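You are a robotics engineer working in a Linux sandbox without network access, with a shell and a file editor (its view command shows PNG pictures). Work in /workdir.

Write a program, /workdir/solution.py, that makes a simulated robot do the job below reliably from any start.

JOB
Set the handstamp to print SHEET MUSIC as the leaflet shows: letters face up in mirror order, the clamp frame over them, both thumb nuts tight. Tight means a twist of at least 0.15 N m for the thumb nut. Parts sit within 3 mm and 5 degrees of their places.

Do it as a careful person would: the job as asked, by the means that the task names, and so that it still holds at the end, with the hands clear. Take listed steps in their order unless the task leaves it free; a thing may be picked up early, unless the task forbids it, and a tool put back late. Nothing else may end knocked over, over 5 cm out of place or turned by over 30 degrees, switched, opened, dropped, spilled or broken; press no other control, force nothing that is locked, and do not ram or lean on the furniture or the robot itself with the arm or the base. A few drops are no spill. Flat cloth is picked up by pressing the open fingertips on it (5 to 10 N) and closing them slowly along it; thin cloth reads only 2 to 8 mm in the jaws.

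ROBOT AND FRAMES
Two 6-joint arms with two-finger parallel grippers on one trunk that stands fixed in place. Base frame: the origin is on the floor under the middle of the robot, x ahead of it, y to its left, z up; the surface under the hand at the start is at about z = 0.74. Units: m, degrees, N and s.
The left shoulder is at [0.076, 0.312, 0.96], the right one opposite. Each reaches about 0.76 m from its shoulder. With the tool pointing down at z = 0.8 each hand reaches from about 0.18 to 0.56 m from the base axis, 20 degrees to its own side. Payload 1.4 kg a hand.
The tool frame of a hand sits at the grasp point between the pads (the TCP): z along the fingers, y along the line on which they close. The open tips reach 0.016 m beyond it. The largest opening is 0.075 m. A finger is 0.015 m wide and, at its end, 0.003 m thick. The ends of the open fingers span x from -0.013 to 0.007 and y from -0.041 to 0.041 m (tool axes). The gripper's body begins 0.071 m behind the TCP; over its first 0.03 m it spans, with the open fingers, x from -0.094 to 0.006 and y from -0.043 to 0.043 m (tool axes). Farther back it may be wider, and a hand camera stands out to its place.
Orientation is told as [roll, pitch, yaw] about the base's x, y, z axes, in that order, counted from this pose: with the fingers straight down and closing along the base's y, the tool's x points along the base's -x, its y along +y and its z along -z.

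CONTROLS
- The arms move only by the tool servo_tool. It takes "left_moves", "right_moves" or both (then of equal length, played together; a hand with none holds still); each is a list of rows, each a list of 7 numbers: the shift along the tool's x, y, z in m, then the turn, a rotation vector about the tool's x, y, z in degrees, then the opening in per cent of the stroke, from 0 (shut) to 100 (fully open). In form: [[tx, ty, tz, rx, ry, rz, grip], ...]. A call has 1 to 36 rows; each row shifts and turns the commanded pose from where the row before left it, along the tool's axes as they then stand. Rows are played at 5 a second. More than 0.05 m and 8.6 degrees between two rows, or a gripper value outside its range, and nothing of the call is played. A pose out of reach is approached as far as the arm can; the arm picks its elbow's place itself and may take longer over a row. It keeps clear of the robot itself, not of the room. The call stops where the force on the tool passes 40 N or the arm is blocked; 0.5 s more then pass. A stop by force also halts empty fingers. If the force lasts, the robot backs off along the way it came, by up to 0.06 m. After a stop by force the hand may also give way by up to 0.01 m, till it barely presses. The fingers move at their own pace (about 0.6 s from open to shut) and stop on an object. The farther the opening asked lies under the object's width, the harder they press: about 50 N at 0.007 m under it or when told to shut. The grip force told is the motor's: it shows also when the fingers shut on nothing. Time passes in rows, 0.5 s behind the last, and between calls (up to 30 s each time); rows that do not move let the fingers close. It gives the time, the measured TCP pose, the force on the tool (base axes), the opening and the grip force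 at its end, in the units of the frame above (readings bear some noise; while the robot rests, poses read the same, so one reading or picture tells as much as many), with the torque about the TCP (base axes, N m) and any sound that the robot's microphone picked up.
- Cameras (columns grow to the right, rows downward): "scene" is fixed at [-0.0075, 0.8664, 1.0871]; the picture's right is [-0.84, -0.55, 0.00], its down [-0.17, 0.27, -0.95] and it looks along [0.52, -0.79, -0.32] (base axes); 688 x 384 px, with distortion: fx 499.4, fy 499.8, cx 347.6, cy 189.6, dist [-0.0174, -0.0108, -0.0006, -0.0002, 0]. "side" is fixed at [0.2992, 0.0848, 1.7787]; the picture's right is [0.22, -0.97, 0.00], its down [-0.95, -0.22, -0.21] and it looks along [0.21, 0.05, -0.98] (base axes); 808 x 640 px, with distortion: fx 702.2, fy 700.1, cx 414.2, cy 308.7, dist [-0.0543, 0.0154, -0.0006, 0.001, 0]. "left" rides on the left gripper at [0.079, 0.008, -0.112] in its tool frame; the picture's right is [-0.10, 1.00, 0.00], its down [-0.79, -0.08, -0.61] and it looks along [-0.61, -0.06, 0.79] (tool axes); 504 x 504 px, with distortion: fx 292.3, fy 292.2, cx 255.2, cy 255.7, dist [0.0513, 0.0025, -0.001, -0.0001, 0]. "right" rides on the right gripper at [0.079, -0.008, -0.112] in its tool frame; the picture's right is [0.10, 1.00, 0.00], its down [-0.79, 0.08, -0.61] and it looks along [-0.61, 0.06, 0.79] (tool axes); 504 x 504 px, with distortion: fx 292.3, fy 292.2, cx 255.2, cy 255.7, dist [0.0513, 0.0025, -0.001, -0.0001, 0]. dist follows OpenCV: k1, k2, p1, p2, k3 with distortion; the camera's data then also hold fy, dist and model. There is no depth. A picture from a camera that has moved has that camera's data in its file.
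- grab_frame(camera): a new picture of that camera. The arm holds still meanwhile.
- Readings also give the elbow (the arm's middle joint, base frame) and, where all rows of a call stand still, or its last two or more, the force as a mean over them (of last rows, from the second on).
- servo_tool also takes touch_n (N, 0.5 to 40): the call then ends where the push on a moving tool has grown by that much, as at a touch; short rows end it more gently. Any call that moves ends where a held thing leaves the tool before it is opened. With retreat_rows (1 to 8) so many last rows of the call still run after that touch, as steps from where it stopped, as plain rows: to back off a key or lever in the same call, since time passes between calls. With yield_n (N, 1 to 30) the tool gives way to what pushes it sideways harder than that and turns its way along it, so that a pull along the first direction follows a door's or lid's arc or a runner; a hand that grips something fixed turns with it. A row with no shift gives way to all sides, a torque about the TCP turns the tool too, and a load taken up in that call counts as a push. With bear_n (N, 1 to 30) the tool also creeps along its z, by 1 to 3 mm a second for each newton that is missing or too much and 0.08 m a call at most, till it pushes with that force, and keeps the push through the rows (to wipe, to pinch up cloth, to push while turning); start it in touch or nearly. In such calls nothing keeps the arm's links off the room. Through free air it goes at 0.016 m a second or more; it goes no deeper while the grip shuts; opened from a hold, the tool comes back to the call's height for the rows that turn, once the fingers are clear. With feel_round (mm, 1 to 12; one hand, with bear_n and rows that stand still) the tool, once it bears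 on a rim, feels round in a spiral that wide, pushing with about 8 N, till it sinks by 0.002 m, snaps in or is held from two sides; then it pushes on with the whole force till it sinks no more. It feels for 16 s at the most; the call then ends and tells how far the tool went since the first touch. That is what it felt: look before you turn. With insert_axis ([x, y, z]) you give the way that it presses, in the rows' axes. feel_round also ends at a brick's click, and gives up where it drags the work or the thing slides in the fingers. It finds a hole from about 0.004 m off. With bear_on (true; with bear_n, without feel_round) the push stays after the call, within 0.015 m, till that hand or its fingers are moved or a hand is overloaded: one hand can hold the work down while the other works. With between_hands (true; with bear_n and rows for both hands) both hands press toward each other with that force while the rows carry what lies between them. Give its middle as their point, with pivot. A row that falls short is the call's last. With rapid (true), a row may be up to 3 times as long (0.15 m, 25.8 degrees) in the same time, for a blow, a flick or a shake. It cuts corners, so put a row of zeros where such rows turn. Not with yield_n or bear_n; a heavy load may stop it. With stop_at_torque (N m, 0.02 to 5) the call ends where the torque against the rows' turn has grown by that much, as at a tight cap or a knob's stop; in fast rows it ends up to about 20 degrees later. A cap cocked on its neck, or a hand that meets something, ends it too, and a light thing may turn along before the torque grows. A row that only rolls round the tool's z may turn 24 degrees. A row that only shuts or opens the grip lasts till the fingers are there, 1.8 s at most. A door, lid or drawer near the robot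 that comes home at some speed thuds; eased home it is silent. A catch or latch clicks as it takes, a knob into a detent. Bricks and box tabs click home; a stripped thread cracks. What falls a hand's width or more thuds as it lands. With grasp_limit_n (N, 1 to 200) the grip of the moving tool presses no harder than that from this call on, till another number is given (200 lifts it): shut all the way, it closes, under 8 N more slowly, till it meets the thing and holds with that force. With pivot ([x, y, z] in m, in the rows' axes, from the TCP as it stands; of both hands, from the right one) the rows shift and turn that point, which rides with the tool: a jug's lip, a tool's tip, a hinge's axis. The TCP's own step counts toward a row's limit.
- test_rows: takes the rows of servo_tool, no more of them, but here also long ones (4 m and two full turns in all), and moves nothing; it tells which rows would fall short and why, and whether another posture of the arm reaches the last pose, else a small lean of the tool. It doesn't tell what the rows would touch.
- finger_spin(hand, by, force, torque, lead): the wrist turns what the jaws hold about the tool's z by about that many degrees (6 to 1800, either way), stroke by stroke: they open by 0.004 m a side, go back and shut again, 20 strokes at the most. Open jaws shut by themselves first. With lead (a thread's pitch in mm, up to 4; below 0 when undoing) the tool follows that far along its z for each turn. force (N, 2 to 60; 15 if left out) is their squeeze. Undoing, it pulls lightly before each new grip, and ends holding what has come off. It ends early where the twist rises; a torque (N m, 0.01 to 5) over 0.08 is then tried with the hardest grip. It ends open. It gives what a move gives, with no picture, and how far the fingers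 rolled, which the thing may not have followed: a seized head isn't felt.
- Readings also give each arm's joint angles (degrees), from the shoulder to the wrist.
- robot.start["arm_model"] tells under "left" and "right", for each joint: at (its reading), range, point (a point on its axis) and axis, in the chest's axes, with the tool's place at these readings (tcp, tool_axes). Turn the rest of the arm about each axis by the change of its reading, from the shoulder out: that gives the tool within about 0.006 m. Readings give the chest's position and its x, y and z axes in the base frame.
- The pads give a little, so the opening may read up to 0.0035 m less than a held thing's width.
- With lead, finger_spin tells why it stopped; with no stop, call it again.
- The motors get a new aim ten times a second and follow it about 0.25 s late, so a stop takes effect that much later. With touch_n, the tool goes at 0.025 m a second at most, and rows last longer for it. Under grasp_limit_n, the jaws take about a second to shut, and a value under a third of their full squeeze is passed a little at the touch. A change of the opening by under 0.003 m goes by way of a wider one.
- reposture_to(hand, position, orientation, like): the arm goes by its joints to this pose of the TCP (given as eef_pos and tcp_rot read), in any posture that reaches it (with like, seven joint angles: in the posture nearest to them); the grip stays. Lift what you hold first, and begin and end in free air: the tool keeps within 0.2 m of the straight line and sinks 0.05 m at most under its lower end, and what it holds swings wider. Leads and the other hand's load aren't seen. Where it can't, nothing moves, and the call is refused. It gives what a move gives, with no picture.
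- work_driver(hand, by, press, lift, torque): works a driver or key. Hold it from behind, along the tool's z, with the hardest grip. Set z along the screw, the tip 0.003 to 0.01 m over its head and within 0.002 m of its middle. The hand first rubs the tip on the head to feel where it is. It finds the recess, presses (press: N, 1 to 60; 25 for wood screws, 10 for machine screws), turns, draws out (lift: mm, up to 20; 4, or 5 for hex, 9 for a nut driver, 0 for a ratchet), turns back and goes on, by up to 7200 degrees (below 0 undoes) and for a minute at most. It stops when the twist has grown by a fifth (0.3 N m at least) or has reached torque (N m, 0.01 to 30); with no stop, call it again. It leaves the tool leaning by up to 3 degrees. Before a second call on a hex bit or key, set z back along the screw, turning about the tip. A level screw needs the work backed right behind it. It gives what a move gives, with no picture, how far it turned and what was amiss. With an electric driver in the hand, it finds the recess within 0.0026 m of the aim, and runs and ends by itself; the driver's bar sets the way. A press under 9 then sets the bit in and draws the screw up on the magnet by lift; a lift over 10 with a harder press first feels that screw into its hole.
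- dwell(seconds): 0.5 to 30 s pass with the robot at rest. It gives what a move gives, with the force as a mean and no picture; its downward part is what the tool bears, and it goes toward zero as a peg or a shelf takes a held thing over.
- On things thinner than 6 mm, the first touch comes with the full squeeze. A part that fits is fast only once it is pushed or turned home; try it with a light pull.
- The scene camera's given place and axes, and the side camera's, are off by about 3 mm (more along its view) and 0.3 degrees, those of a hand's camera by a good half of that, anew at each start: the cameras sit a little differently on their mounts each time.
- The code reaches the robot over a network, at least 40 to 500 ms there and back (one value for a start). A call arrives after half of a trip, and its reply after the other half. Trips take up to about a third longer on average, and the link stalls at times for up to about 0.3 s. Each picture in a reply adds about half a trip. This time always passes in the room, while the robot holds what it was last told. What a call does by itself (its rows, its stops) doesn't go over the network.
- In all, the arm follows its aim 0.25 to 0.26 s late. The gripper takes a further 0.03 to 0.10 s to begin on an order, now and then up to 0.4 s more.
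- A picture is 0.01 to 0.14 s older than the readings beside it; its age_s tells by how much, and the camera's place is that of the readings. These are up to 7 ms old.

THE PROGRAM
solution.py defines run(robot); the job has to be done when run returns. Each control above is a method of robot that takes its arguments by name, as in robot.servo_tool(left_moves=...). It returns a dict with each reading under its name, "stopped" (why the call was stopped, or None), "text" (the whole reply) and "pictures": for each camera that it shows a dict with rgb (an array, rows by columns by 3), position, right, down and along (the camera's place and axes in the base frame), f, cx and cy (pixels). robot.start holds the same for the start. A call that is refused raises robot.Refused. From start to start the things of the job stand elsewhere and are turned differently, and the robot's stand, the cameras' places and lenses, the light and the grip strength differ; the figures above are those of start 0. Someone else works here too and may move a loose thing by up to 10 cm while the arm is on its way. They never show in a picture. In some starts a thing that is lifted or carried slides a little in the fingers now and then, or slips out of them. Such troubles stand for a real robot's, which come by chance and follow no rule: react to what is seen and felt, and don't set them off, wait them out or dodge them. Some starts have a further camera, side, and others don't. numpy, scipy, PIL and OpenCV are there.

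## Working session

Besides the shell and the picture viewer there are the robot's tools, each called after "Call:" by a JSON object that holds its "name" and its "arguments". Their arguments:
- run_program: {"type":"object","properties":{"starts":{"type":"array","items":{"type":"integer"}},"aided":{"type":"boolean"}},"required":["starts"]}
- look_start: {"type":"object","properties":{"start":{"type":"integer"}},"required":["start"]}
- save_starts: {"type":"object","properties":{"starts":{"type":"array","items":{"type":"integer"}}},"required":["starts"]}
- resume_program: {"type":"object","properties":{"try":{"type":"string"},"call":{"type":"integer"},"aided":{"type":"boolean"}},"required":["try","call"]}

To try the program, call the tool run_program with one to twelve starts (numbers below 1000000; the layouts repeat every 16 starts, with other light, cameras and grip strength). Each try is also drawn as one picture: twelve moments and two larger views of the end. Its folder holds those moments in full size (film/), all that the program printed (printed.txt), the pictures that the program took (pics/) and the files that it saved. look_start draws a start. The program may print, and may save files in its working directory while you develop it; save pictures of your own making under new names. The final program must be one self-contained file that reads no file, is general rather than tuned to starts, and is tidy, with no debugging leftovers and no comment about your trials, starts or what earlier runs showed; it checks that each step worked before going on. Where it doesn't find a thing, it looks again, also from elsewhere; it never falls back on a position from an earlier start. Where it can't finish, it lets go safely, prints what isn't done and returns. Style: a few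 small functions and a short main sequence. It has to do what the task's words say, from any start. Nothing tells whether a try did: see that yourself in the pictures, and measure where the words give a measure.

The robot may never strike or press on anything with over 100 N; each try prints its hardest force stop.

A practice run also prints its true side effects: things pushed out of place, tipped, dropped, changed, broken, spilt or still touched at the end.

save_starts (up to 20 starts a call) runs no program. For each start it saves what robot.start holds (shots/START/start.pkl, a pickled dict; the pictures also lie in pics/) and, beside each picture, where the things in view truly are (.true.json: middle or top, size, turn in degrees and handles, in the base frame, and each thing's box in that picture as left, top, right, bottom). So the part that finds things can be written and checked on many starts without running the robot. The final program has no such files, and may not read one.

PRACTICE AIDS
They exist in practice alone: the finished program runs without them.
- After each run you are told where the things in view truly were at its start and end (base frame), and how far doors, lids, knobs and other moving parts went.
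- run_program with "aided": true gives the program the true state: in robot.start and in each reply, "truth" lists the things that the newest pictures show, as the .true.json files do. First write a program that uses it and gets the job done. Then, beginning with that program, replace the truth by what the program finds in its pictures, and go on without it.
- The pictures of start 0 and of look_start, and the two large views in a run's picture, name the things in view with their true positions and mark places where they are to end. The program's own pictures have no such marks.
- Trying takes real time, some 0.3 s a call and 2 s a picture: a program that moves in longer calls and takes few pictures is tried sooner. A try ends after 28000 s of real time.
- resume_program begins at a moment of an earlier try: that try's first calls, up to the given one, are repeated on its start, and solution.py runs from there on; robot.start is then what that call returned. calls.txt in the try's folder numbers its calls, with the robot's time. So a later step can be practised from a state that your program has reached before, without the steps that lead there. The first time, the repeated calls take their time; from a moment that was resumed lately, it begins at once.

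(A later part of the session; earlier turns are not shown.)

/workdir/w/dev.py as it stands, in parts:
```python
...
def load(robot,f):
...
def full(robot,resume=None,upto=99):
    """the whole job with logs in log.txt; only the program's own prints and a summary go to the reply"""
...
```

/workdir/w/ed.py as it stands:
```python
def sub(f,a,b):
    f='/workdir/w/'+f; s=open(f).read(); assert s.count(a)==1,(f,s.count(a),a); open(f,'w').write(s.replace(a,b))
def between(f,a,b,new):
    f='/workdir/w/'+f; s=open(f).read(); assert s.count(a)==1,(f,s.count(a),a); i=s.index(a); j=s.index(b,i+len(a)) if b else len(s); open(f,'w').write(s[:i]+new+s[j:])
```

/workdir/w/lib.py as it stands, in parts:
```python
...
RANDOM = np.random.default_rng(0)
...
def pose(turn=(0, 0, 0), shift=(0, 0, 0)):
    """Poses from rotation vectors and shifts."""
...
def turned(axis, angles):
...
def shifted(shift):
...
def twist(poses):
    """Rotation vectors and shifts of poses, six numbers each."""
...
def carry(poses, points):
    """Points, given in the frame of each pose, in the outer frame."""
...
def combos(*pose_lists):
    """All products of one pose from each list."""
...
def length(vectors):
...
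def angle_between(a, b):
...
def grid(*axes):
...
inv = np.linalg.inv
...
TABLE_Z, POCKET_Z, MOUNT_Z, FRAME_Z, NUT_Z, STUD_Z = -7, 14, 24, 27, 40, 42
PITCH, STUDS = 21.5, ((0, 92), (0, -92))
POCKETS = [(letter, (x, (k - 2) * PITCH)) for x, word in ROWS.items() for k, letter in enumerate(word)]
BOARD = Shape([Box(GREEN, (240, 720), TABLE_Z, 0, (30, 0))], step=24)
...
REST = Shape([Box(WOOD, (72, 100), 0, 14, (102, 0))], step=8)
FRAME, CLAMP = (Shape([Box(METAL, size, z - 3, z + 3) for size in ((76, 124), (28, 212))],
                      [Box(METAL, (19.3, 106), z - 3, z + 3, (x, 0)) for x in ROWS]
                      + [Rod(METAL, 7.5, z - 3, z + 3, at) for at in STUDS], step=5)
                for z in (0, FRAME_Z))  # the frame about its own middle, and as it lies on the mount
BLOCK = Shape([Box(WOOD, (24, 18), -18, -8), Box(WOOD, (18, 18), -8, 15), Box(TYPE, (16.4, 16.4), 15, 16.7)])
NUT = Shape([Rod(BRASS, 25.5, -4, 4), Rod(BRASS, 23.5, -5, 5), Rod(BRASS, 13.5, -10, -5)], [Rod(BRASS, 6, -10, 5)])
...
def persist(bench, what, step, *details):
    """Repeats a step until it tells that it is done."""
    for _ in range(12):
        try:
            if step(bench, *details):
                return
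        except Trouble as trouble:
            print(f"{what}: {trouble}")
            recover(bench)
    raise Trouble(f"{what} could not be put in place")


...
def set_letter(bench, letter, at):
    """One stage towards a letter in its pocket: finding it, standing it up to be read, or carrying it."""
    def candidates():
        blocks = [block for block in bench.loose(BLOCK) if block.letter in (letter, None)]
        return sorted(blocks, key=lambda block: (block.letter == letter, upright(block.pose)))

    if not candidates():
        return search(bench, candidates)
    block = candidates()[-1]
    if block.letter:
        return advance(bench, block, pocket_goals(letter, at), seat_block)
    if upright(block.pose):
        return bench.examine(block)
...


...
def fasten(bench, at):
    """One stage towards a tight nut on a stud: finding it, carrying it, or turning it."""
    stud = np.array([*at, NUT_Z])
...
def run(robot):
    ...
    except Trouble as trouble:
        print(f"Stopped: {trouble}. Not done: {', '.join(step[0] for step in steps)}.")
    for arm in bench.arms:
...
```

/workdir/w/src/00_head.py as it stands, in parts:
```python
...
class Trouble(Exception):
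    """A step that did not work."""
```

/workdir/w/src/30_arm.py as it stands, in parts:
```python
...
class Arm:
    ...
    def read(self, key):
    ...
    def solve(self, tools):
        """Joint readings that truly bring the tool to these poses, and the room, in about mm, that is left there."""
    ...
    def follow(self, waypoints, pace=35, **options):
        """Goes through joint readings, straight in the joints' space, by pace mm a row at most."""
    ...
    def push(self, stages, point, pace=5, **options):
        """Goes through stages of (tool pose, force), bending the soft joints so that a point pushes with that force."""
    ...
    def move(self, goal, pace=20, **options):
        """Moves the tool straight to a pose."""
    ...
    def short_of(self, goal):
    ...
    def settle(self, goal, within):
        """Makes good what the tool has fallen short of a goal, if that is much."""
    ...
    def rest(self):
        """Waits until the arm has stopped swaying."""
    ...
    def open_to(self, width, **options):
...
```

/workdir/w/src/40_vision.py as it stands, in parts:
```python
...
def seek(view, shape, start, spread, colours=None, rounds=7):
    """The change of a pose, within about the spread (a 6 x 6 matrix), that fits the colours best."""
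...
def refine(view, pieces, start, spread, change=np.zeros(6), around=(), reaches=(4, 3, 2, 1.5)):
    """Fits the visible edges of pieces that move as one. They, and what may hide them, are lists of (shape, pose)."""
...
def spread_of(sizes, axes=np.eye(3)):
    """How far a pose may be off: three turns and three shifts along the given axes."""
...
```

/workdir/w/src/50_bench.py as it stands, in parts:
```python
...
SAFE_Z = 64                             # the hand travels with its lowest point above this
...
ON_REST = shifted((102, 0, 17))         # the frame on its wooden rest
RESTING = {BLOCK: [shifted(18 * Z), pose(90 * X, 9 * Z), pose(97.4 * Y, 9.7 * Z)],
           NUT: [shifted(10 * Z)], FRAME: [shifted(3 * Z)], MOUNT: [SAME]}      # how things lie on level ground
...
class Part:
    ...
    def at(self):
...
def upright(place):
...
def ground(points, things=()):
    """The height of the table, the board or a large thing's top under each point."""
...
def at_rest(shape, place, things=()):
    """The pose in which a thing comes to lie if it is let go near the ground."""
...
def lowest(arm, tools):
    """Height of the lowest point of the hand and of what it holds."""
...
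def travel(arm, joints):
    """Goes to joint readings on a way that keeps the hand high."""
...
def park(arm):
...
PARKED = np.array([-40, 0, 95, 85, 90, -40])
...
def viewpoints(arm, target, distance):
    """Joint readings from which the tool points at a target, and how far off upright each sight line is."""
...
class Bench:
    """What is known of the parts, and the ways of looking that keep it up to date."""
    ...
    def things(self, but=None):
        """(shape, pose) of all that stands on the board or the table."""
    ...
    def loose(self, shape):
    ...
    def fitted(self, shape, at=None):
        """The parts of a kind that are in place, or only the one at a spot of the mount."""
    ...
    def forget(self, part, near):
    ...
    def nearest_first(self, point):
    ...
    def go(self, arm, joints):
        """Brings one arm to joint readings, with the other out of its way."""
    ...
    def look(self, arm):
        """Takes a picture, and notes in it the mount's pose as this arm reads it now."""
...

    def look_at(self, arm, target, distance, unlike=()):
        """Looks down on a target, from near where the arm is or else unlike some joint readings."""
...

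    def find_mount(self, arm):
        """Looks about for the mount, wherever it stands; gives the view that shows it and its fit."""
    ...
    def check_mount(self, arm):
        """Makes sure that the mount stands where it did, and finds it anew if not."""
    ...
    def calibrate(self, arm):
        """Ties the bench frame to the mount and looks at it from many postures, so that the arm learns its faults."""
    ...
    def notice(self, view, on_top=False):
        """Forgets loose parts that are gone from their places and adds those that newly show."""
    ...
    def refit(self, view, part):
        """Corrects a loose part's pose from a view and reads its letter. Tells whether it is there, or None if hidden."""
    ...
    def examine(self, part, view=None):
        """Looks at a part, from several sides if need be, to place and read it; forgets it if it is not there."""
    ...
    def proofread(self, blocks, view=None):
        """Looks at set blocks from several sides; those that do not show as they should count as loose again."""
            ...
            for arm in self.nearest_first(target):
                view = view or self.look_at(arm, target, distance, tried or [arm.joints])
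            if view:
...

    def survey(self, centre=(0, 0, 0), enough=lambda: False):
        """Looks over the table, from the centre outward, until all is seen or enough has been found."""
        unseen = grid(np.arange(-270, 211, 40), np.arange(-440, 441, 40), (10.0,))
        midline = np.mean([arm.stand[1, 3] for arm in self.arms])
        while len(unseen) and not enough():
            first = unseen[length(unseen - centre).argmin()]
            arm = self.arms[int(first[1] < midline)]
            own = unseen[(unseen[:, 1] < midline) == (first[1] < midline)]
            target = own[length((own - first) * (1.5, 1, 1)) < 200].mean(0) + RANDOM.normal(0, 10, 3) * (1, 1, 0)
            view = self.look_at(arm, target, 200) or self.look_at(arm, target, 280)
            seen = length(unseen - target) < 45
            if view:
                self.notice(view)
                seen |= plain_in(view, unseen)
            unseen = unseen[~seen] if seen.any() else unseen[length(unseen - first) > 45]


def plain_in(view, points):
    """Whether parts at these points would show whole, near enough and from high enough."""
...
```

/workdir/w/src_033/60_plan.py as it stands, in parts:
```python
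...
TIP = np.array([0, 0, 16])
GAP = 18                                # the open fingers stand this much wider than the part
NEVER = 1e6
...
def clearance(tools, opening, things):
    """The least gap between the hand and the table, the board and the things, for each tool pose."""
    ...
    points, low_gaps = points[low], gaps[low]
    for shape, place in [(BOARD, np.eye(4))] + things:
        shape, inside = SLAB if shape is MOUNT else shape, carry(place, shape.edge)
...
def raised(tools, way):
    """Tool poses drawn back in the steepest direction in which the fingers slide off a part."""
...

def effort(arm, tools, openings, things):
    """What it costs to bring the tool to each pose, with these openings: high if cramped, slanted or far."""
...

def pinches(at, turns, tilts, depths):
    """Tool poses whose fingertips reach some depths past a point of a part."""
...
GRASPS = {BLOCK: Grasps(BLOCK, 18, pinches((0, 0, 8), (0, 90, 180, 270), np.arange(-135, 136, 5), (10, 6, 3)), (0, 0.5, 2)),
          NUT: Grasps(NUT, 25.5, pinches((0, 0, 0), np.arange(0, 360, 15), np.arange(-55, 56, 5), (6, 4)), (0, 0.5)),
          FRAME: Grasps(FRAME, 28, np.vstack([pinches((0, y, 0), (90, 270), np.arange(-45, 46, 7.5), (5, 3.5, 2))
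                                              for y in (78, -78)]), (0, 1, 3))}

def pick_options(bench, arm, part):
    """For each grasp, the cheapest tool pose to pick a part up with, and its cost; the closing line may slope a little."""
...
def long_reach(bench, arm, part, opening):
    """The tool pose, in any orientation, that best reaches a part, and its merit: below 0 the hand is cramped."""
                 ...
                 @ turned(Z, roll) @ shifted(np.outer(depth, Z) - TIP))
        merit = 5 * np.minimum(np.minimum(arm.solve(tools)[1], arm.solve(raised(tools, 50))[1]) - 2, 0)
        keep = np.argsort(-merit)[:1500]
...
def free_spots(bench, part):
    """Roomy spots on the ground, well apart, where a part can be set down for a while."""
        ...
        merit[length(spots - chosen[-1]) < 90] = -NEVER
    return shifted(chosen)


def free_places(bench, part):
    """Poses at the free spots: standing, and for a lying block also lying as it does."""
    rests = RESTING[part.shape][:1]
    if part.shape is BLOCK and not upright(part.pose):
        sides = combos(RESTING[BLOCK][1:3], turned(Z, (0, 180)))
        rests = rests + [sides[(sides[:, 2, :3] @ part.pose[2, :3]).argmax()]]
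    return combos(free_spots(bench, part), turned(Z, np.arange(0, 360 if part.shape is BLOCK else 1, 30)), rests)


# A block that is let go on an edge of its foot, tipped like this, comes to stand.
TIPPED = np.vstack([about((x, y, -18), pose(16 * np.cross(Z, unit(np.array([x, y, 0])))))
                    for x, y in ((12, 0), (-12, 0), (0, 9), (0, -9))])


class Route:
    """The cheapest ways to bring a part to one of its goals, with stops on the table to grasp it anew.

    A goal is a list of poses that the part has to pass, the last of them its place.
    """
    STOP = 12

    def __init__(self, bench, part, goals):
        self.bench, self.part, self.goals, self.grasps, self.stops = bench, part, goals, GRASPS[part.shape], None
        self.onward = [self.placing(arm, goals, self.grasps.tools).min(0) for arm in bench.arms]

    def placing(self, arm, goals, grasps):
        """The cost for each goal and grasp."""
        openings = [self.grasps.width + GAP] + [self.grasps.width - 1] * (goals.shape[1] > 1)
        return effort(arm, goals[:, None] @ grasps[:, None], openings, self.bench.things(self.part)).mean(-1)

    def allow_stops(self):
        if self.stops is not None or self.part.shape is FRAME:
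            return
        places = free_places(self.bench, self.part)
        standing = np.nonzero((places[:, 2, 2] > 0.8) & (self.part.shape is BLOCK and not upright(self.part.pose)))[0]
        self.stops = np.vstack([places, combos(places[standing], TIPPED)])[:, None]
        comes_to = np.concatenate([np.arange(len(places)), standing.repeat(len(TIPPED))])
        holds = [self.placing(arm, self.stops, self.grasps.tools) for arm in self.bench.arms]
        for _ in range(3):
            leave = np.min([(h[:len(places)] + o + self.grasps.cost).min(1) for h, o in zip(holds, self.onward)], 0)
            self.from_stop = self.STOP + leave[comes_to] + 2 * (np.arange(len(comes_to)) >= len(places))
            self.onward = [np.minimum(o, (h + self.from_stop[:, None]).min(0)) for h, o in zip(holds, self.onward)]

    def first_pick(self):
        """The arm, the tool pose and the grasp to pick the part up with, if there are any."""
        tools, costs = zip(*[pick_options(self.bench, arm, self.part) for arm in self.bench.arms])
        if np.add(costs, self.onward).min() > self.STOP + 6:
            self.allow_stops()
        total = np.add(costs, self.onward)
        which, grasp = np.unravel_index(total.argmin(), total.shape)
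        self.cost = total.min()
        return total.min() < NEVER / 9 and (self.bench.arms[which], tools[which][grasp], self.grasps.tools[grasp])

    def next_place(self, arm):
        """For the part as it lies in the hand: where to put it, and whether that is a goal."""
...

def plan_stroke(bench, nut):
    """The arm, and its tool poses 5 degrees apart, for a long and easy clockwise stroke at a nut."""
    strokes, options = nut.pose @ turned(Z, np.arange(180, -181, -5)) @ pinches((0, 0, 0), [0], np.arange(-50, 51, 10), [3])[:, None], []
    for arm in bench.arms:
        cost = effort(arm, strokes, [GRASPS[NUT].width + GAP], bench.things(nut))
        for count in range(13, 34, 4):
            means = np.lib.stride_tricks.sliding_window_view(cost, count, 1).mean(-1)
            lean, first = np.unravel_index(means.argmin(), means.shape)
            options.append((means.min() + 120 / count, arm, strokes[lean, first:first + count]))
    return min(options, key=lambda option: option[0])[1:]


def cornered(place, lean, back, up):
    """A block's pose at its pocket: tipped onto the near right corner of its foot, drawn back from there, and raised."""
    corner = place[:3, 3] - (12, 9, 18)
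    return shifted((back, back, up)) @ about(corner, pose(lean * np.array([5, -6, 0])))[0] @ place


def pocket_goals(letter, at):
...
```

```bash
cd /workdir/w; python3 - <<'E'
from ed import *
f='src/50_bench.py'
between(f,'    def look_at(','    def find_mount(','''    def look_at(self, arm, target, distance, unlike=(), slant=0):
        """Looks down on a target at about some slant, from near where the arm is or else unlike some joint readings."""
        joints, slants = viewpoints(arm, np.array(target, float), distance)
        if not len(joints):
            return None
        cost = np.abs(slants - slant) + 0.08 * length(joints - arm.joints)
        if len(unlike):
            cost = np.maximum(np.abs(slants - slant), 35 - slant) - 0.5 * np.minimum(length(joints[:, None] - unlike).min(1), 90)
        self.go(arm, joints[cost.argmin()])
        return self.look(arm)

''')
sub(f,'self.look_at(arm, target, distance, tried or [arm.joints])','self.look_at(arm, target, distance, tried, 38)')
between(f,'    def survey(','def plain_in(','''    def survey(self, centre=(0, 0, 0), enough=lambda: False):
        """Looks over the table, from the centre outward, until all is seen or enough has been found."""
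        unseen = grid(np.arange(-270, 211, 40), np.arange(-440, 441, 40), (10.0,))
        midline = np.mean([arm.stand[1, 3] for arm in self.arms])
        for arm in self.nearest_first(centre):
            while not enough() and (own := unseen[arm.side * (unseen[:, 1] - midline) >= 0]).size:
                first = own[length(own - centre).argmin()]
                target = own[length((own - first) * (1.5, 1, 1)) < 200].mean(0) + RANDOM.normal(0, 6, 3) * (1, 1, 0)
                view = self.look_at(arm, target, 200) or self.look_at(arm, target, 280)
                seen = length(unseen - target) < 45
                if view:
                    self.notice(view)
                    seen |= plain_in(view, unseen)
                unseen = unseen[~seen]


''')
f='src/60_plan.py'
sub(f,'for shape, place in [(BOARD, np.eye(4))] + things:','for shape, place in [(BOARD, SAME)] + things:')
between(f,'def effort(','def pinches(','''def effort(arm, tools, openings, things, slack=0):
    """What it costs to bring the tool to each pose with these openings: more if cramped, slanted, far or unlucky."""
    shape, tools = tools.shape[:-2], tools.reshape(-1, 4, 4)
    cost, slant = np.full(len(tools), NEVER), angle_between(tools[:, :3, 2], -Z)
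    index = np.nonzero((slant < 67 + 2 * slack) & (np.abs(tools[:, 2, 1]) < 0.7))[0]
    room, gap = np.minimum(arm.solve(tools[index])[1], arm.solve(raised(tools[index], 50))[1] + 4), NEVER
    index, room = index[room > 6 - slack], room[room > 6 - slack]
    for opening, around in [(max(openings), [])] + [(opening, things) for opening in openings if things]:
        gap = np.minimum(gap, clearance(tools[index], opening, around))
        index, room, gap = (values[gap > 0.7 - slack / 2] for values in (index, room, gap))
    cost[index] = (slant[index] / 30) ** 2 + 5 / np.clip(gap, 0.5, 8) + 40 / np.minimum(room, 45)
    for joints in arm.mishaps:
        cost[index] += 4 * np.exp(-(length(arm.solve(tools[index])[0] - joints) / 20) ** 2)
    return cost.reshape(shape)


''')
sub(f,'np.arange(-45, 46, 7.5), (5, 3.5, 2))','np.arange(-45, 46, 7.5), (5, 3.5, 2, 0))')
sub(f,'for y in (78, -78)]), (0, 1, 3))}','for y in (78, -78)]), (0, 1, 3, 6))}')
sub(f,'merit = 5 * np.minimum(np.minimum(arm.solve(tools)[1], arm.solve(raised(tools, 50))[1]) - 2, 0)',
 'room = np.minimum(arm.solve(tools)[1], arm.solve(raised(tools, 50))[1] + 2)\n        merit = 5 * np.minimum(room - 2, 0) + 0.3 * np.minimum(room, 15)')
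between(f,'def free_places(','# A block that is let go','''def free_places(bench, part):
    """Poses at the free spots: standing, and for a lying block also lying as it does. The frame has its rest."""
    if part.shape is FRAME:
        return ON_REST @ turned(Z, (0, 180))
    rests = RESTING[part.shape][:1]
    if part.shape is BLOCK and not upright(part.pose):
        lying = at_rest(BLOCK, shifted(-part.at) @ part.pose)
        rests = rests + [lying]
    return combos(free_spots(bench, part), turned(Z, np.arange(0, 360 if part.shape is BLOCK else 1, 30)), rests)


''')
between(f,'class Route:','def plan_stroke(','''class Route:
    """The cheapest ways to bring a part to one of its goals, with stops on the table to grasp it anew.

    A goal is a list of poses, in the mount's frame, that the part has to pass; the last is its place.
    Without goals the part only has to come to stand at a free spot.
    """
    STOP = 12

    def __init__(self, bench, part, goals):
        self.bench, self.part, self.goals, self.grasps, self.stops = bench, part, goals, GRASPS[part.shape], None
        self.onward = [self.placing(arm, bench.mount @ goals, self.grasps.tools).min(0, initial=NEVER) for arm in bench.arms]

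    def placing(self, arm, goals, grasps, slack=0):
        """The cost for each goal and grasp."""
        openings = [self.grasps.width + GAP] + [self.grasps.width - 1] * (goals.shape[1] > 1)
        return effort(arm, goals[:, None] @ grasps[:, None], openings, self.bench.things(self.part), slack).mean(-1)

    def allow_stops(self):
        if self.stops is not None:
            return
        places = free_places(self.bench, self.part)
        standing = places[:, 2, 2] > 0.8
        tipped = np.nonzero(standing & (self.part.shape is BLOCK and not upright(self.part.pose)))[0]
        self.stops = np.vstack([places, combos(places[tipped], TIPPED)])[:, None]
        comes_to = np.concatenate([np.arange(len(places)), tipped.repeat(len(TIPPED))])
        holds = [self.placing(arm, self.stops, self.grasps.tools) for arm in self.bench.arms]
        for _ in range(3):
            leave = np.min([(h[:len(places)] + o + self.grasps.cost).min(1) for h, o in zip(holds, self.onward)], 0)
            leave[standing] *= len(self.goals) > 0
            self.from_stop = self.STOP + leave[comes_to] + 2 * (np.arange(len(comes_to)) >= len(places))
            self.onward = [np.minimum(o, (h + self.from_stop[:, None]).min(0)) for h, o in zip(holds, self.onward)]

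    def first_pick(self):
        """The arm, the tool pose and the grasp to pick the part up with, if there are any."""
        tools, costs = zip(*[pick_options(self.bench, arm, self.part) for arm in self.bench.arms])
        if np.add(costs, self.onward).min() > self.STOP + 7:
            self.allow_stops()
        total = np.add(costs, self.onward)
        which, grasp = np.unravel_index(total.argmin(), total.shape)
        self.cost = total.min()
        return total.min() < NEVER / 9 and (self.bench.arms[which], tools[which][grasp], self.grasps.tools[grasp])

    def next_place(self, arm):
        """For the part as it lies in the hand: where to put it, and whether that is a goal."""
        grasp = inv(arm.in_hand)[None]
        direct = self.placing(arm, self.bench.mount @ self.goals, grasp, 4)[:, 0]
        least = direct.min(initial=NEVER)
        if least > self.STOP:
            self.allow_stops()
            by_stop = self.placing(arm, self.stops, grasp, 4)[:, 0] + np.minimum(self.from_stop, 999)
            if by_stop.min() + 4 < min(least, NEVER / 9):
                return self.stops[by_stop.argmin(), -1], False
        if least > NEVER / 9:
            raise Trouble("there is no place to put it")
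        return self.goals[direct.argmin(), -1], True


NO_GOALS = np.zeros((0, 1, 4, 4))


''')
between(f,'def plan_stroke(','def cornered(','''def plan_stroke(bench, nut):
    """The arm, and its tool poses 5 degrees apart, for a long and easy clockwise stroke at a nut."""
    leans = pinches((0, 0, 0), [0], np.arange(-50, 51, 10), [3])
    strokes, options = nut.pose @ turned(Z, np.arange(180, -181, -5)) @ leans[:, None], []
    for arm in bench.arms:
        cost = effort(arm, strokes, [GRASPS[NUT].width + GAP], bench.things(nut))
        for count in range(13, 34, 4):
            means = np.lib.stride_tricks.sliding_window_view(cost, count, 1).mean(-1)
            lean, first = np.unravel_index(means.argmin(), means.shape)
            options.append((means.min() + 120 / count, arm, strokes[lean, first:first + count]))
    cost, arm, stroke = min(options, key=lambda option: option[0])
    if cost > NEVER / 99:
        raise Trouble("there is no room to turn it")
    return arm, stroke


''')
sub(f,'''    return shifted(chosen)
''','''    if not chosen:
        raise Trouble("there is no free spot on the table")
    return shifted(chosen)
''')
E
cat > src/70_handling.py <<'E'
# ---------------------------------------------------------------------------------------- handling

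def above(arm, tool):
    """The tool pose drawn out far enough to travel."""
    rise = raised(tool, 1)[2, 3] - tool[2, 3]
    return raised(tool, max(SAFE_Z - lowest(arm, tool), 35) / rise)


def approach(bench, arm, tool):
    bench.go(arm, arm.solve(above(arm, tool))[0])


def withdraw(arm):
    goal = above(arm, arm.tool)
    arm.move(goal, 12)
    arm.settle(goal, 5)


def descend(arm, tool):
    """Comes down to a tool pose in two stages, of which the second makes good the lag of the first."""
    if not (arm.move(raised(tool, 15)) or arm.move(tool, 6)):
        arm.settle(tool, 2)
    if arm.short_of(tool) > 7:
        raise Trouble("the hand did not get down to it")


def holding(arm):
    return 8 < arm.opening < 48


def check_hold(bench, arm, first=False):
    """Looks how the part lies in the fingers; gives the view."""
    shape, view = arm.load.shape, bench.look(arm)
    if not holding(arm):
        raise Trouble("it slipped out of the fingers")
    start, best = arm.tool @ arm.in_hand, None
    spread = spread_of([4, 10, 3, 4, 1, 4] if first else [1, 10, 1, 4, 0.5, 4], arm.tool[:3, :3])
    for attempt in range(5):
        guess = seek(view, shape, start, spread)[0] if attempt > 1 else np.zeros(6)
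        fit = refine(view, [(shape, SAME)], start, spread, guess, bench.things(), (8, 6) * (attempt == 1) + (4, 3, 2, 1.5))
        best = fit if best is None or fit.support > best.support else best
        if best.support > 0.75 or attempt > 1 and best.support > 0.6:
            break
    if best.support < 0.3 or abs(arm.opening - GRASPS[shape].width) > 4:
        raise Trouble("it does not lie well in the fingers")
    arm.in_hand = inv(arm.tool) @ best.pose
    return view


def take(bench, arm, part, tool, opening):
    """Closes the fingers on a part, after a last look at it, and lifts it."""
    planned, letter = part.pose, part.letter
    approach(bench, arm, tool)
    view = bench.look(arm)
    if bench.refit(view, part) is False:
        bench.examine(part, view)
        raise Trouble("it does not lie where it did")
    bench.notice(view)
    change = twist(inv(planned) @ part.pose)
    if length(change[:3]) > 15 or length(change[3:]) > 12 or part.letter != letter or part not in bench.parts:
        raise Trouble("it lies otherwise than it did")
    arm.grip = opening
    descend(arm, part.pose @ inv(planned) @ tool)
    arm.open_to(0, grasp_limit_n=200)
    arm.load, arm.in_hand = part, inv(arm.tool) @ part.pose
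    withdraw(arm)
    if not holding(arm):
        raise Trouble("the fingers did not get hold of it")


def release(arm):
    """Opens the fingers a little and draws them off."""
    arm.load = None
    arm.open_to(arm.opening + GAP)
    withdraw(arm)
    arm.open_to(75)


def set_down(bench, arm, place):
    """Sets the held part on the ground, lets go and looks how it has come to lie."""
    part, tool = arm.load, place @ inv(arm.in_hand)
    approach(bench, arm, tool)
    arm.move(raised(tool, 12))
    arm.push([(tool, -force * Z) for force in (0, 0.7, 1.5, 1.5, 0.3)], arm.in_hand[:3, 3])
    if not holding(arm):
        raise Trouble("it slipped out of the fingers")
    if (arm.tool @ arm.in_hand)[2, 3] > place[2, 3] + 12:
        raise Trouble("the hand did not get down to the table")
    part.pose = at_rest(part.shape, place, [(REST, SAME)])
    release(arm)
    bench.examine(part, bench.look(arm))


def set_aside(bench, arm):
    """Sets the held part down at a free spot, the same way up as it was picked."""
    part = arm.load
    places = free_places(bench, part)
    if part.shape is not FRAME:
        places = combos(free_spots(bench, part), turned(Z, np.arange(0, 360, 15)), at_rest(part.shape, shifted(-part.at) @ part.pose))
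    cost = effort(arm, places @ inv(arm.in_hand), [arm.opening + GAP], bench.things(), 4)
    set_down(bench, arm, places[cost.argmin()] if cost.min() < NEVER else part.pose)


def fetch(bench, part):
    """Brings a part to a free spot that lies too far off, or too cramped, for a proper grasp."""
    opening = 44 if part.shape is NUT or upright(part.pose) else 58
    merit, arm, tool = max((long_reach(bench, arm, part, opening) for arm in bench.arms), key=lambda option: option[0])
    if merit < -8 or part.shape is FRAME:
        bench.examine(part)
        raise Trouble("it is out of reach")
    take(bench, arm, part, tool, opening)
    set_aside(bench, arm)


def advance(bench, part, goals=NO_GOALS, finish=None):
    """Brings a part one stage on: nearer, to a better grasp, or to a goal, where finish puts it."""
    route = Route(bench, part, goals)
    if not (first := route.first_pick()):
        return fetch(bench, part)
    arm, tool, grasp = first
    take(bench, arm, part, tool, GRASPS[part.shape].width + GAP)
    miss = carry(arm.in_hand @ grasp, [TIP])[0] - TIP
    arm.in_hand = shifted(miss * (1, 0, 1)) @ inv(grasp)        # the pads square the part up and centre it
    check_hold(bench, arm, first=True)
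    place, final = route.next_place(arm)
    (finish if final else set_down)(bench, arm, place)


def recover(bench):
    """Frees the hands after a step that failed."""
    for arm in bench.arms:
        if length(arm.joints - PARKED) > 15:
            arm.mishaps.append(arm.joints)
        if lowest(arm, arm.tool) < SAFE_Z - 15:
            withdraw(arm)
        if arm.load and holding(arm):
            set_aside(bench, arm)
        elif arm.load:
            bench.forget(arm.load, arm.tool[:3, 3])
        arm.load = None
        if arm.grip < 75:
            arm.open_to(75)


def held_at(arm, place):
    """How far the held part is from a place, by the arm's readings."""
    return (arm.tool @ arm.in_hand)[:3, 3] - place[:3, 3]


# The way of a block into its pocket: its lean, how far back and up it is, and its push along x, y and z.
SEATING = [(1.3, 4.5, 12, 0, 0, 0), (1.3, 4.5, 6, 0, 0, 0), (1.3, 4.5, 6, 0, 0, -0.5), (1.3, 4.5, 7, 0, 0, -1.5),
           (1.2, 1, 6, -2.5, 0, -1.5), (1.2, 1, 6, -2.5, 0, -1.5), (1.1, 0, 6, -0.5, -2.5, -1.5), (1, 0, 6, -0.5, -2.5, -1.5),
           (1, 0, 5, -2.5, -0.5, -2), (1, 0, 5, -2.5, -0.5, -2), (1, 0, 4, -0.5, -2.5, -2), (0.6, 0, 2, -1, -1, -3),
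           (0, 0, 0, 0, 0, -5), (0, 0, 0, 0, 0, -5), (0, 0, 0, 0, 0, -0.7)]


def dip(arm, mount, place, stages):
    """Leads the held block through stages of its way into a pocket."""
    corner = carry(arm.in_hand @ inv(place), [place[:3, 3] - (12, 9, 18)])[0]
    arm.push([(mount @ cornered(place, *s[:3]) @ inv(arm.in_hand), mount[:3, :3] @ s[3:]) for s in stages], corner, 8)
    return held_at(arm, mount @ place)


def seat_block(bench, arm, place):
    """Dips a corner of the block's foot into the pocket, slides it into the pocket's corner and presses it home."""
    block = arm.load
    for attempt in range(3):
        approach(bench, arm, bench.mount @ cornered(place, 1.3, 4.5, 8) @ inv(arm.in_hand))
        view = check_hold(bench, arm)
        mount = shifted(attempt * np.array([1, 1, -1])) @ view.mount
        arm.move(mount @ cornered(place, 1.3, 4.5, 20) @ inv(arm.in_hand), 10)
        pressed = dip(arm, mount, place, SEATING[:-1])
        if holding(arm) and length(pressed[:2]) < 7 and -8 < pressed[2] < 5:
            dip(arm, mount, place, SEATING[-1:])
            block.pose, block.done = bench.mount @ place, True
            release(arm)
            return bench.proofread([block], bench.look(arm))
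        withdraw(arm)
        if attempt or not view.registered:
            bench.check_mount(arm)
    raise Trouble("it did not go into its pocket")


SHAKE = [(4, 0), (-4, 0), (0, 4), (0, -4), (7, 0), (-7, 0), (0, 7), (0, -7), (0, 0)]


def sink(arm, place, offsets):
    """Leads the held part through offsets from a place; tells how high above the place it ends."""
    arm.push([(shifted(offset) @ place @ inv(arm.in_hand), np.zeros(3)) for offset in offsets], TIP, 4)
    return held_at(arm, place)[2]


def seat_frame(bench, arm, place):
    """Lowers the frame over the blocks and onto the studs, shaking it off any ledge, and lets it go."""
    frame, place = arm.load, shifted((FRAME_Z - place[2, 3]) * Z) @ place
    for _ in range(4):
        approach(bench, arm, bench.mount @ place @ inv(arm.in_hand))
        arm.move(shifted(34 * Z) @ bench.mount @ place @ inv(arm.in_hand), 10)
        goal = check_hold(bench, arm).mount @ place
        sink(arm, goal, [(0, 0, height) for height in (29, 22, 13)] + [(x, y, 12) for x, y in SHAKE])
        if sink(arm, goal, [(0, 0, 8)]) < 14:
            sink(arm, goal, [(0, 0, 1)])
            check_hold(bench, arm)
            if carry(arm.tool @ arm.in_hand, [(0, y, -3) for _, y in STUDS])[:, 2].max() < STUD_Z - 4:
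                frame.pose, frame.done = bench.mount @ place, True
                return release(arm)
        withdraw(arm)
    raise Trouble("it did not go over the blocks")


def start_nut(bench, arm, place):
    """Touches the nut to the stud, looks how far off it is and tries anew, until it slides onto the stud's tip."""
    nut = arm.load
    approach(bench, arm, bench.mount @ place @ inv(arm.in_hand))
    arm.move(shifted(24 * Z) @ bench.mount @ place @ inv(arm.in_hand), 10)
    for _ in range(12):
        goal = check_hold(bench, arm).mount @ place
        error = held_at(arm, goal)
        if length(error[:2]) < 2.5 and error[2] < 2.5:
            nut.pose, nut.done = bench.mount @ place, True
            return release(arm)
        if error[2] < 12:
            arm.move(shifted((12 - error[2]) * Z) @ arm.tool)
        arm.move(shifted(11 * Z) @ goal @ inv(arm.in_hand), 10)
        sink(arm, goal, [(0, 0, 8), (0, 0, 3), (0, 0, -3)])
    raise Trouble("it did not go onto its stud")


TWIST = 0.22            # N m beyond the arm's own friction; the job asks for 0.15
CLUTCH = 42             # with this grip, in N, the pads slip on a nut before its thread is strained


def turn_nut(arm, tools, **options):
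    """Turns the gripped nut, pressing the mount down so that it stays; gives the twist that the arm reads."""
    stopped = arm.push([(tool, -5 * Z) for tool in tools], TIP, 20, **options)
    return np.inf if stopped else arm.read("moment")[2]


def pull_up(arm, tools, idle):
    """Turns a nut that resists on in small steps; tells whether the twist grew enough."""
    most = 0
    for tool in tools:
        most = max(most, np.nan_to_num(turn_nut(arm, [tool]), posinf=0) - idle)
        if most > 1.5 * TWIST:
            break
    return most > TWIST


def tighten(bench, nut):
    """Runs a nut down stroke by stroke until it is tight."""
    nut.pose = shifted((*nut.at[:2], NUT_Z))
    arm, stroke = plan_stroke(bench, nut)
    approach(bench, arm, stroke[0])
    back = inv(bench.mount)
    arm.grip, mounts, twists = GRASPS[NUT].width + GAP, [twist(bench.look(arm).mount @ back)], [0.07]
    descend(arm, shifted(mounts[0][3:] * (1, 1, 0)) @ stroke[0])
    for _ in range(900 // len(stroke)):
        mounts.append(twist(bench.look(arm).mount @ back))
        turn, shift = np.split(np.median(mounts[-3:], 0), 2)
        tools = pose(turn * Z, (shift - np.clip(shift, -1, 1)) * (1, 1, 0)) @ stroke
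        arm.follow(arm.solve(tools[:1])[0])
        arm.open_to(0, grasp_limit_n=CLUTCH)
        if arm.opening < 18:
            release(arm)
            bench.forget(nut, nut.at)
            raise Trouble("it has come off its stud")
        idle = min(np.median(twists), 0.15)
        if twists[-1] < idle + TWIST / 2:
            twists.append(turn_nut(arm, tools[4::4], stop_at_torque=0.2))
        elif pull_up(arm, tools[1:11], idle):
            release(arm)
            return True
        else:
            twists.append(idle)
        arm.open_to(GRASPS[NUT].width + GAP)
        reached = length(tools[:, :3, 1] - arm.tool[:3, 1]).argmin()
        arm.follow(arm.solve(tools[:reached + 1:4][::-1])[0])
    release(arm)
    raise Trouble("it does not get tight")


E
cat > src/80_job.py <<'E'
# --------------------------------------------------------------------------------------------- job

def persist(bench, what, stage, *details):
    """Repeats the stages of a step, freeing the hands after each that fails, until one tells that the step is done."""
    failures, tidy = 0, True
    for arm in bench.arms:
        arm.mishaps = []
    for _ in range(40):
        try:
            if not tidy:
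                recover(bench)
                tidy = True
            if stage(bench, *details):
                return
        except Trouble as trouble:
            print(f"{what}: {trouble}")
            failures, tidy = failures + 1, False
            if failures > 12:
                break
    raise Trouble(f"{what} does not succeed")


def search(bench, found):
    """Looks for a missing part: from where it was lost outward, then on the mount, then all over with a fresh mind."""
    bench.survey(bench.lost_at, enough=found)
    tried = []
    for arm in bench.arms * 2:
        if not found() and (view := bench.look_at(arm, bench.mount[:3, 3] + 40 * X, 190, tried, 20)):
            tried.append(view.joints)
            bench.notice(view, on_top=True)
    if not found():
        bench.parts = [part for part in bench.parts if part.done or part.shape is FRAME]
        bench.survey()
    if not found():
        raise Trouble("it is nowhere to be seen")


def strays(bench):
    """Loose blocks and nuts that lie on the mount or on the frame."""
    return [part for part in bench.loose(BLOCK) + bench.loose(NUT) if ground(part.at[None], bench.things())[0] > 10]


def set_letter(bench, letter, at):
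    """One stage towards a letter in its pocket: finding it, standing it up to be read, or carrying it."""
    def candidates():
        blocks = [block for block in bench.loose(BLOCK) if block.letter in (letter, None)]
        return sorted(blocks, key=lambda block: (block.letter == letter, upright(block.pose)))

    if bench.fitted(BLOCK, at):
        return True
    if strays(bench):
        advance(bench, strays(bench)[0])
    elif not candidates():
        search(bench, candidates)
    elif (block := candidates()[-1]).letter:
        advance(bench, block, pocket_goals(letter, at), seat_block)
    elif upright(block.pose):
        bench.examine(block)
        if block.letter is None:
            bench.forget(block, block.at)
    else:
        advance(bench, block)


def correct_type(bench):
    """One stage of proofreading: any letter that is amiss is set anew."""
    return all(set_letter(bench, letter, at) for letter, at in POCKETS) and bench.proofread(bench.fitted(BLOCK))


def put_frame(bench):
    """One stage towards the frame over the letters: finding it or carrying it."""
    if bench.fitted(FRAME):
        return True
    if not bench.loose(FRAME):
        return search(bench, lambda: bench.loose(FRAME))
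    bench.examine(bench.loose(FRAME)[0])
    for frame in bench.loose(FRAME):
        advance(bench, frame, np.array([shifted(np.outer((56, 40), Z)) @ turned(Z, turn) for turn in (0, 180)]), seat_frame)


def fasten(bench, at):
    """One stage towards a tight nut on a stud: finding it, carrying it, or turning it."""
    stud = np.array([*at, NUT_Z])
    if bench.fitted(NUT, at):
        return tighten(bench, bench.fitted(NUT, at)[0])
    if not bench.loose(NUT):
        return search(bench, lambda: bench.loose(NUT))
    nut = min(bench.loose(NUT), key=lambda part: length(part.at - stud))
    advance(bench, nut, shifted(stud + np.outer((20, 6), Z))[None], start_nut)


def stand_back(bench):
    """Sets down whatever a hand still holds and parks both arms."""
    for _ in range(3):
        try:
            recover(bench)
            for arm in bench.arms:
                park(arm)
            return
        except Trouble as trouble:
            print(f"clearing the hands: {trouble}")


def run(robot):
    bench = Bench(robot)
    steps = [(f"setting the letter {letter}", set_letter, letter, at) for letter, at in POCKETS]
    steps += [("proofreading", correct_type), ("putting the frame on", put_frame)]
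    steps += [(f"fastening the {side} nut", fasten, at) for side, at in zip(("left", "right"), STUDS)]
    try:
        for arm in bench.arms:
            bench.calibrate(arm)
        bench.survey()
        while steps:
            persist(bench, *steps[0])
            steps.pop(0)
    except Trouble as trouble:
        print(f"Stopped: {trouble}. Not done: {', '.join(step[0] for step in steps)}.")
    stand_back(bench)
E
python3 build.py; cat t22.py | head -30
```

```text
1634 lines
from dev import *
import json
def world(n,dx=0):
    b=Bench(type('R',(),{'start':{**Fake.start,'left_opening':.075,'right_opening':.075}})); T=truth(n)
    m=[t for t in T if t['name']=='stamp mount'][0]
    for a in b.arms: a.stand=shifted(-1000*np.array([m['centre'][0]+dx/1000,m['centre'][1],.747]))@a.shoulder
    for t in T:
        g=ground(t['at']); at=np.array([*t['at'][:2],g])
        if 'letter' in t['name']:
            rest=RESTING[BLOCK][{0:0,90:1,97:2}[t['tilt']]]
            b.parts.append(Part(BLOCK,shifted(at)@turned(Z,t['yaw']+90)@rest,t['name'][7].upper()))
        elif 'nut' in t['name']: b.parts.append(Part(NUT,shifted(at)@RESTING[NUT][0]))
    return b
def desc(tool): 
    return f"sl{angle_between(tool[:3,2],-Z):.0f}{'c' if tool[2,0]<0 else 'b'} sk{np.degrees(np.arcsin(tool[2,1])):.0f}"
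if __name__=='__main__':
  for n in map(int,sys.argv[2:]):
    b=world(n,float(sys.argv[1])); print('== layout',n,b.arms[0].stand[:3,3]); t0=time.time()
    for letter,at in POCKETS:
        p=[p for p in b.parts if p.letter==letter and not p.done][0]; out=[]; lying=not upright(p.pose)
        try:
            for k in range(4):
                r=Route(b,p,pocket_goals(letter,at)); arm,tool,g,_=r.first_pick(); arm.load=p; arm.in_hand=inv(g)
                P,goal=r.next_place(arm); arm.load=None; t2=P@g; y=twist(tool@inv(p.pose@g))[2]; p.pose=P
                if P[2,2]>.8: p.pose=shifted((*P[:2,3],P[2,3] if goal else ground(P[:3,3])+18))@turned(Z,np.degrees(np.arctan2(P[1,0],P[0,0])))
                out.append(f"{arm.name[0]} {desc(tool)} y{y:.0f} -> {desc(t2)} ({r.cost:.0f})")
                if goal: break
        except Trouble as e: out.append('FAIL '+str(e)); p.pose=pocket_goals(letter,at)[0,-1]; arm.load=None
        p.done=True; (len(out)>2 or 'FAIL' in out[-1] or lying or 'sl55' in out[0] or 'sl6' in out[0]) and print(letter,' ; '.join(out))
    print(time.time()-t0)
```

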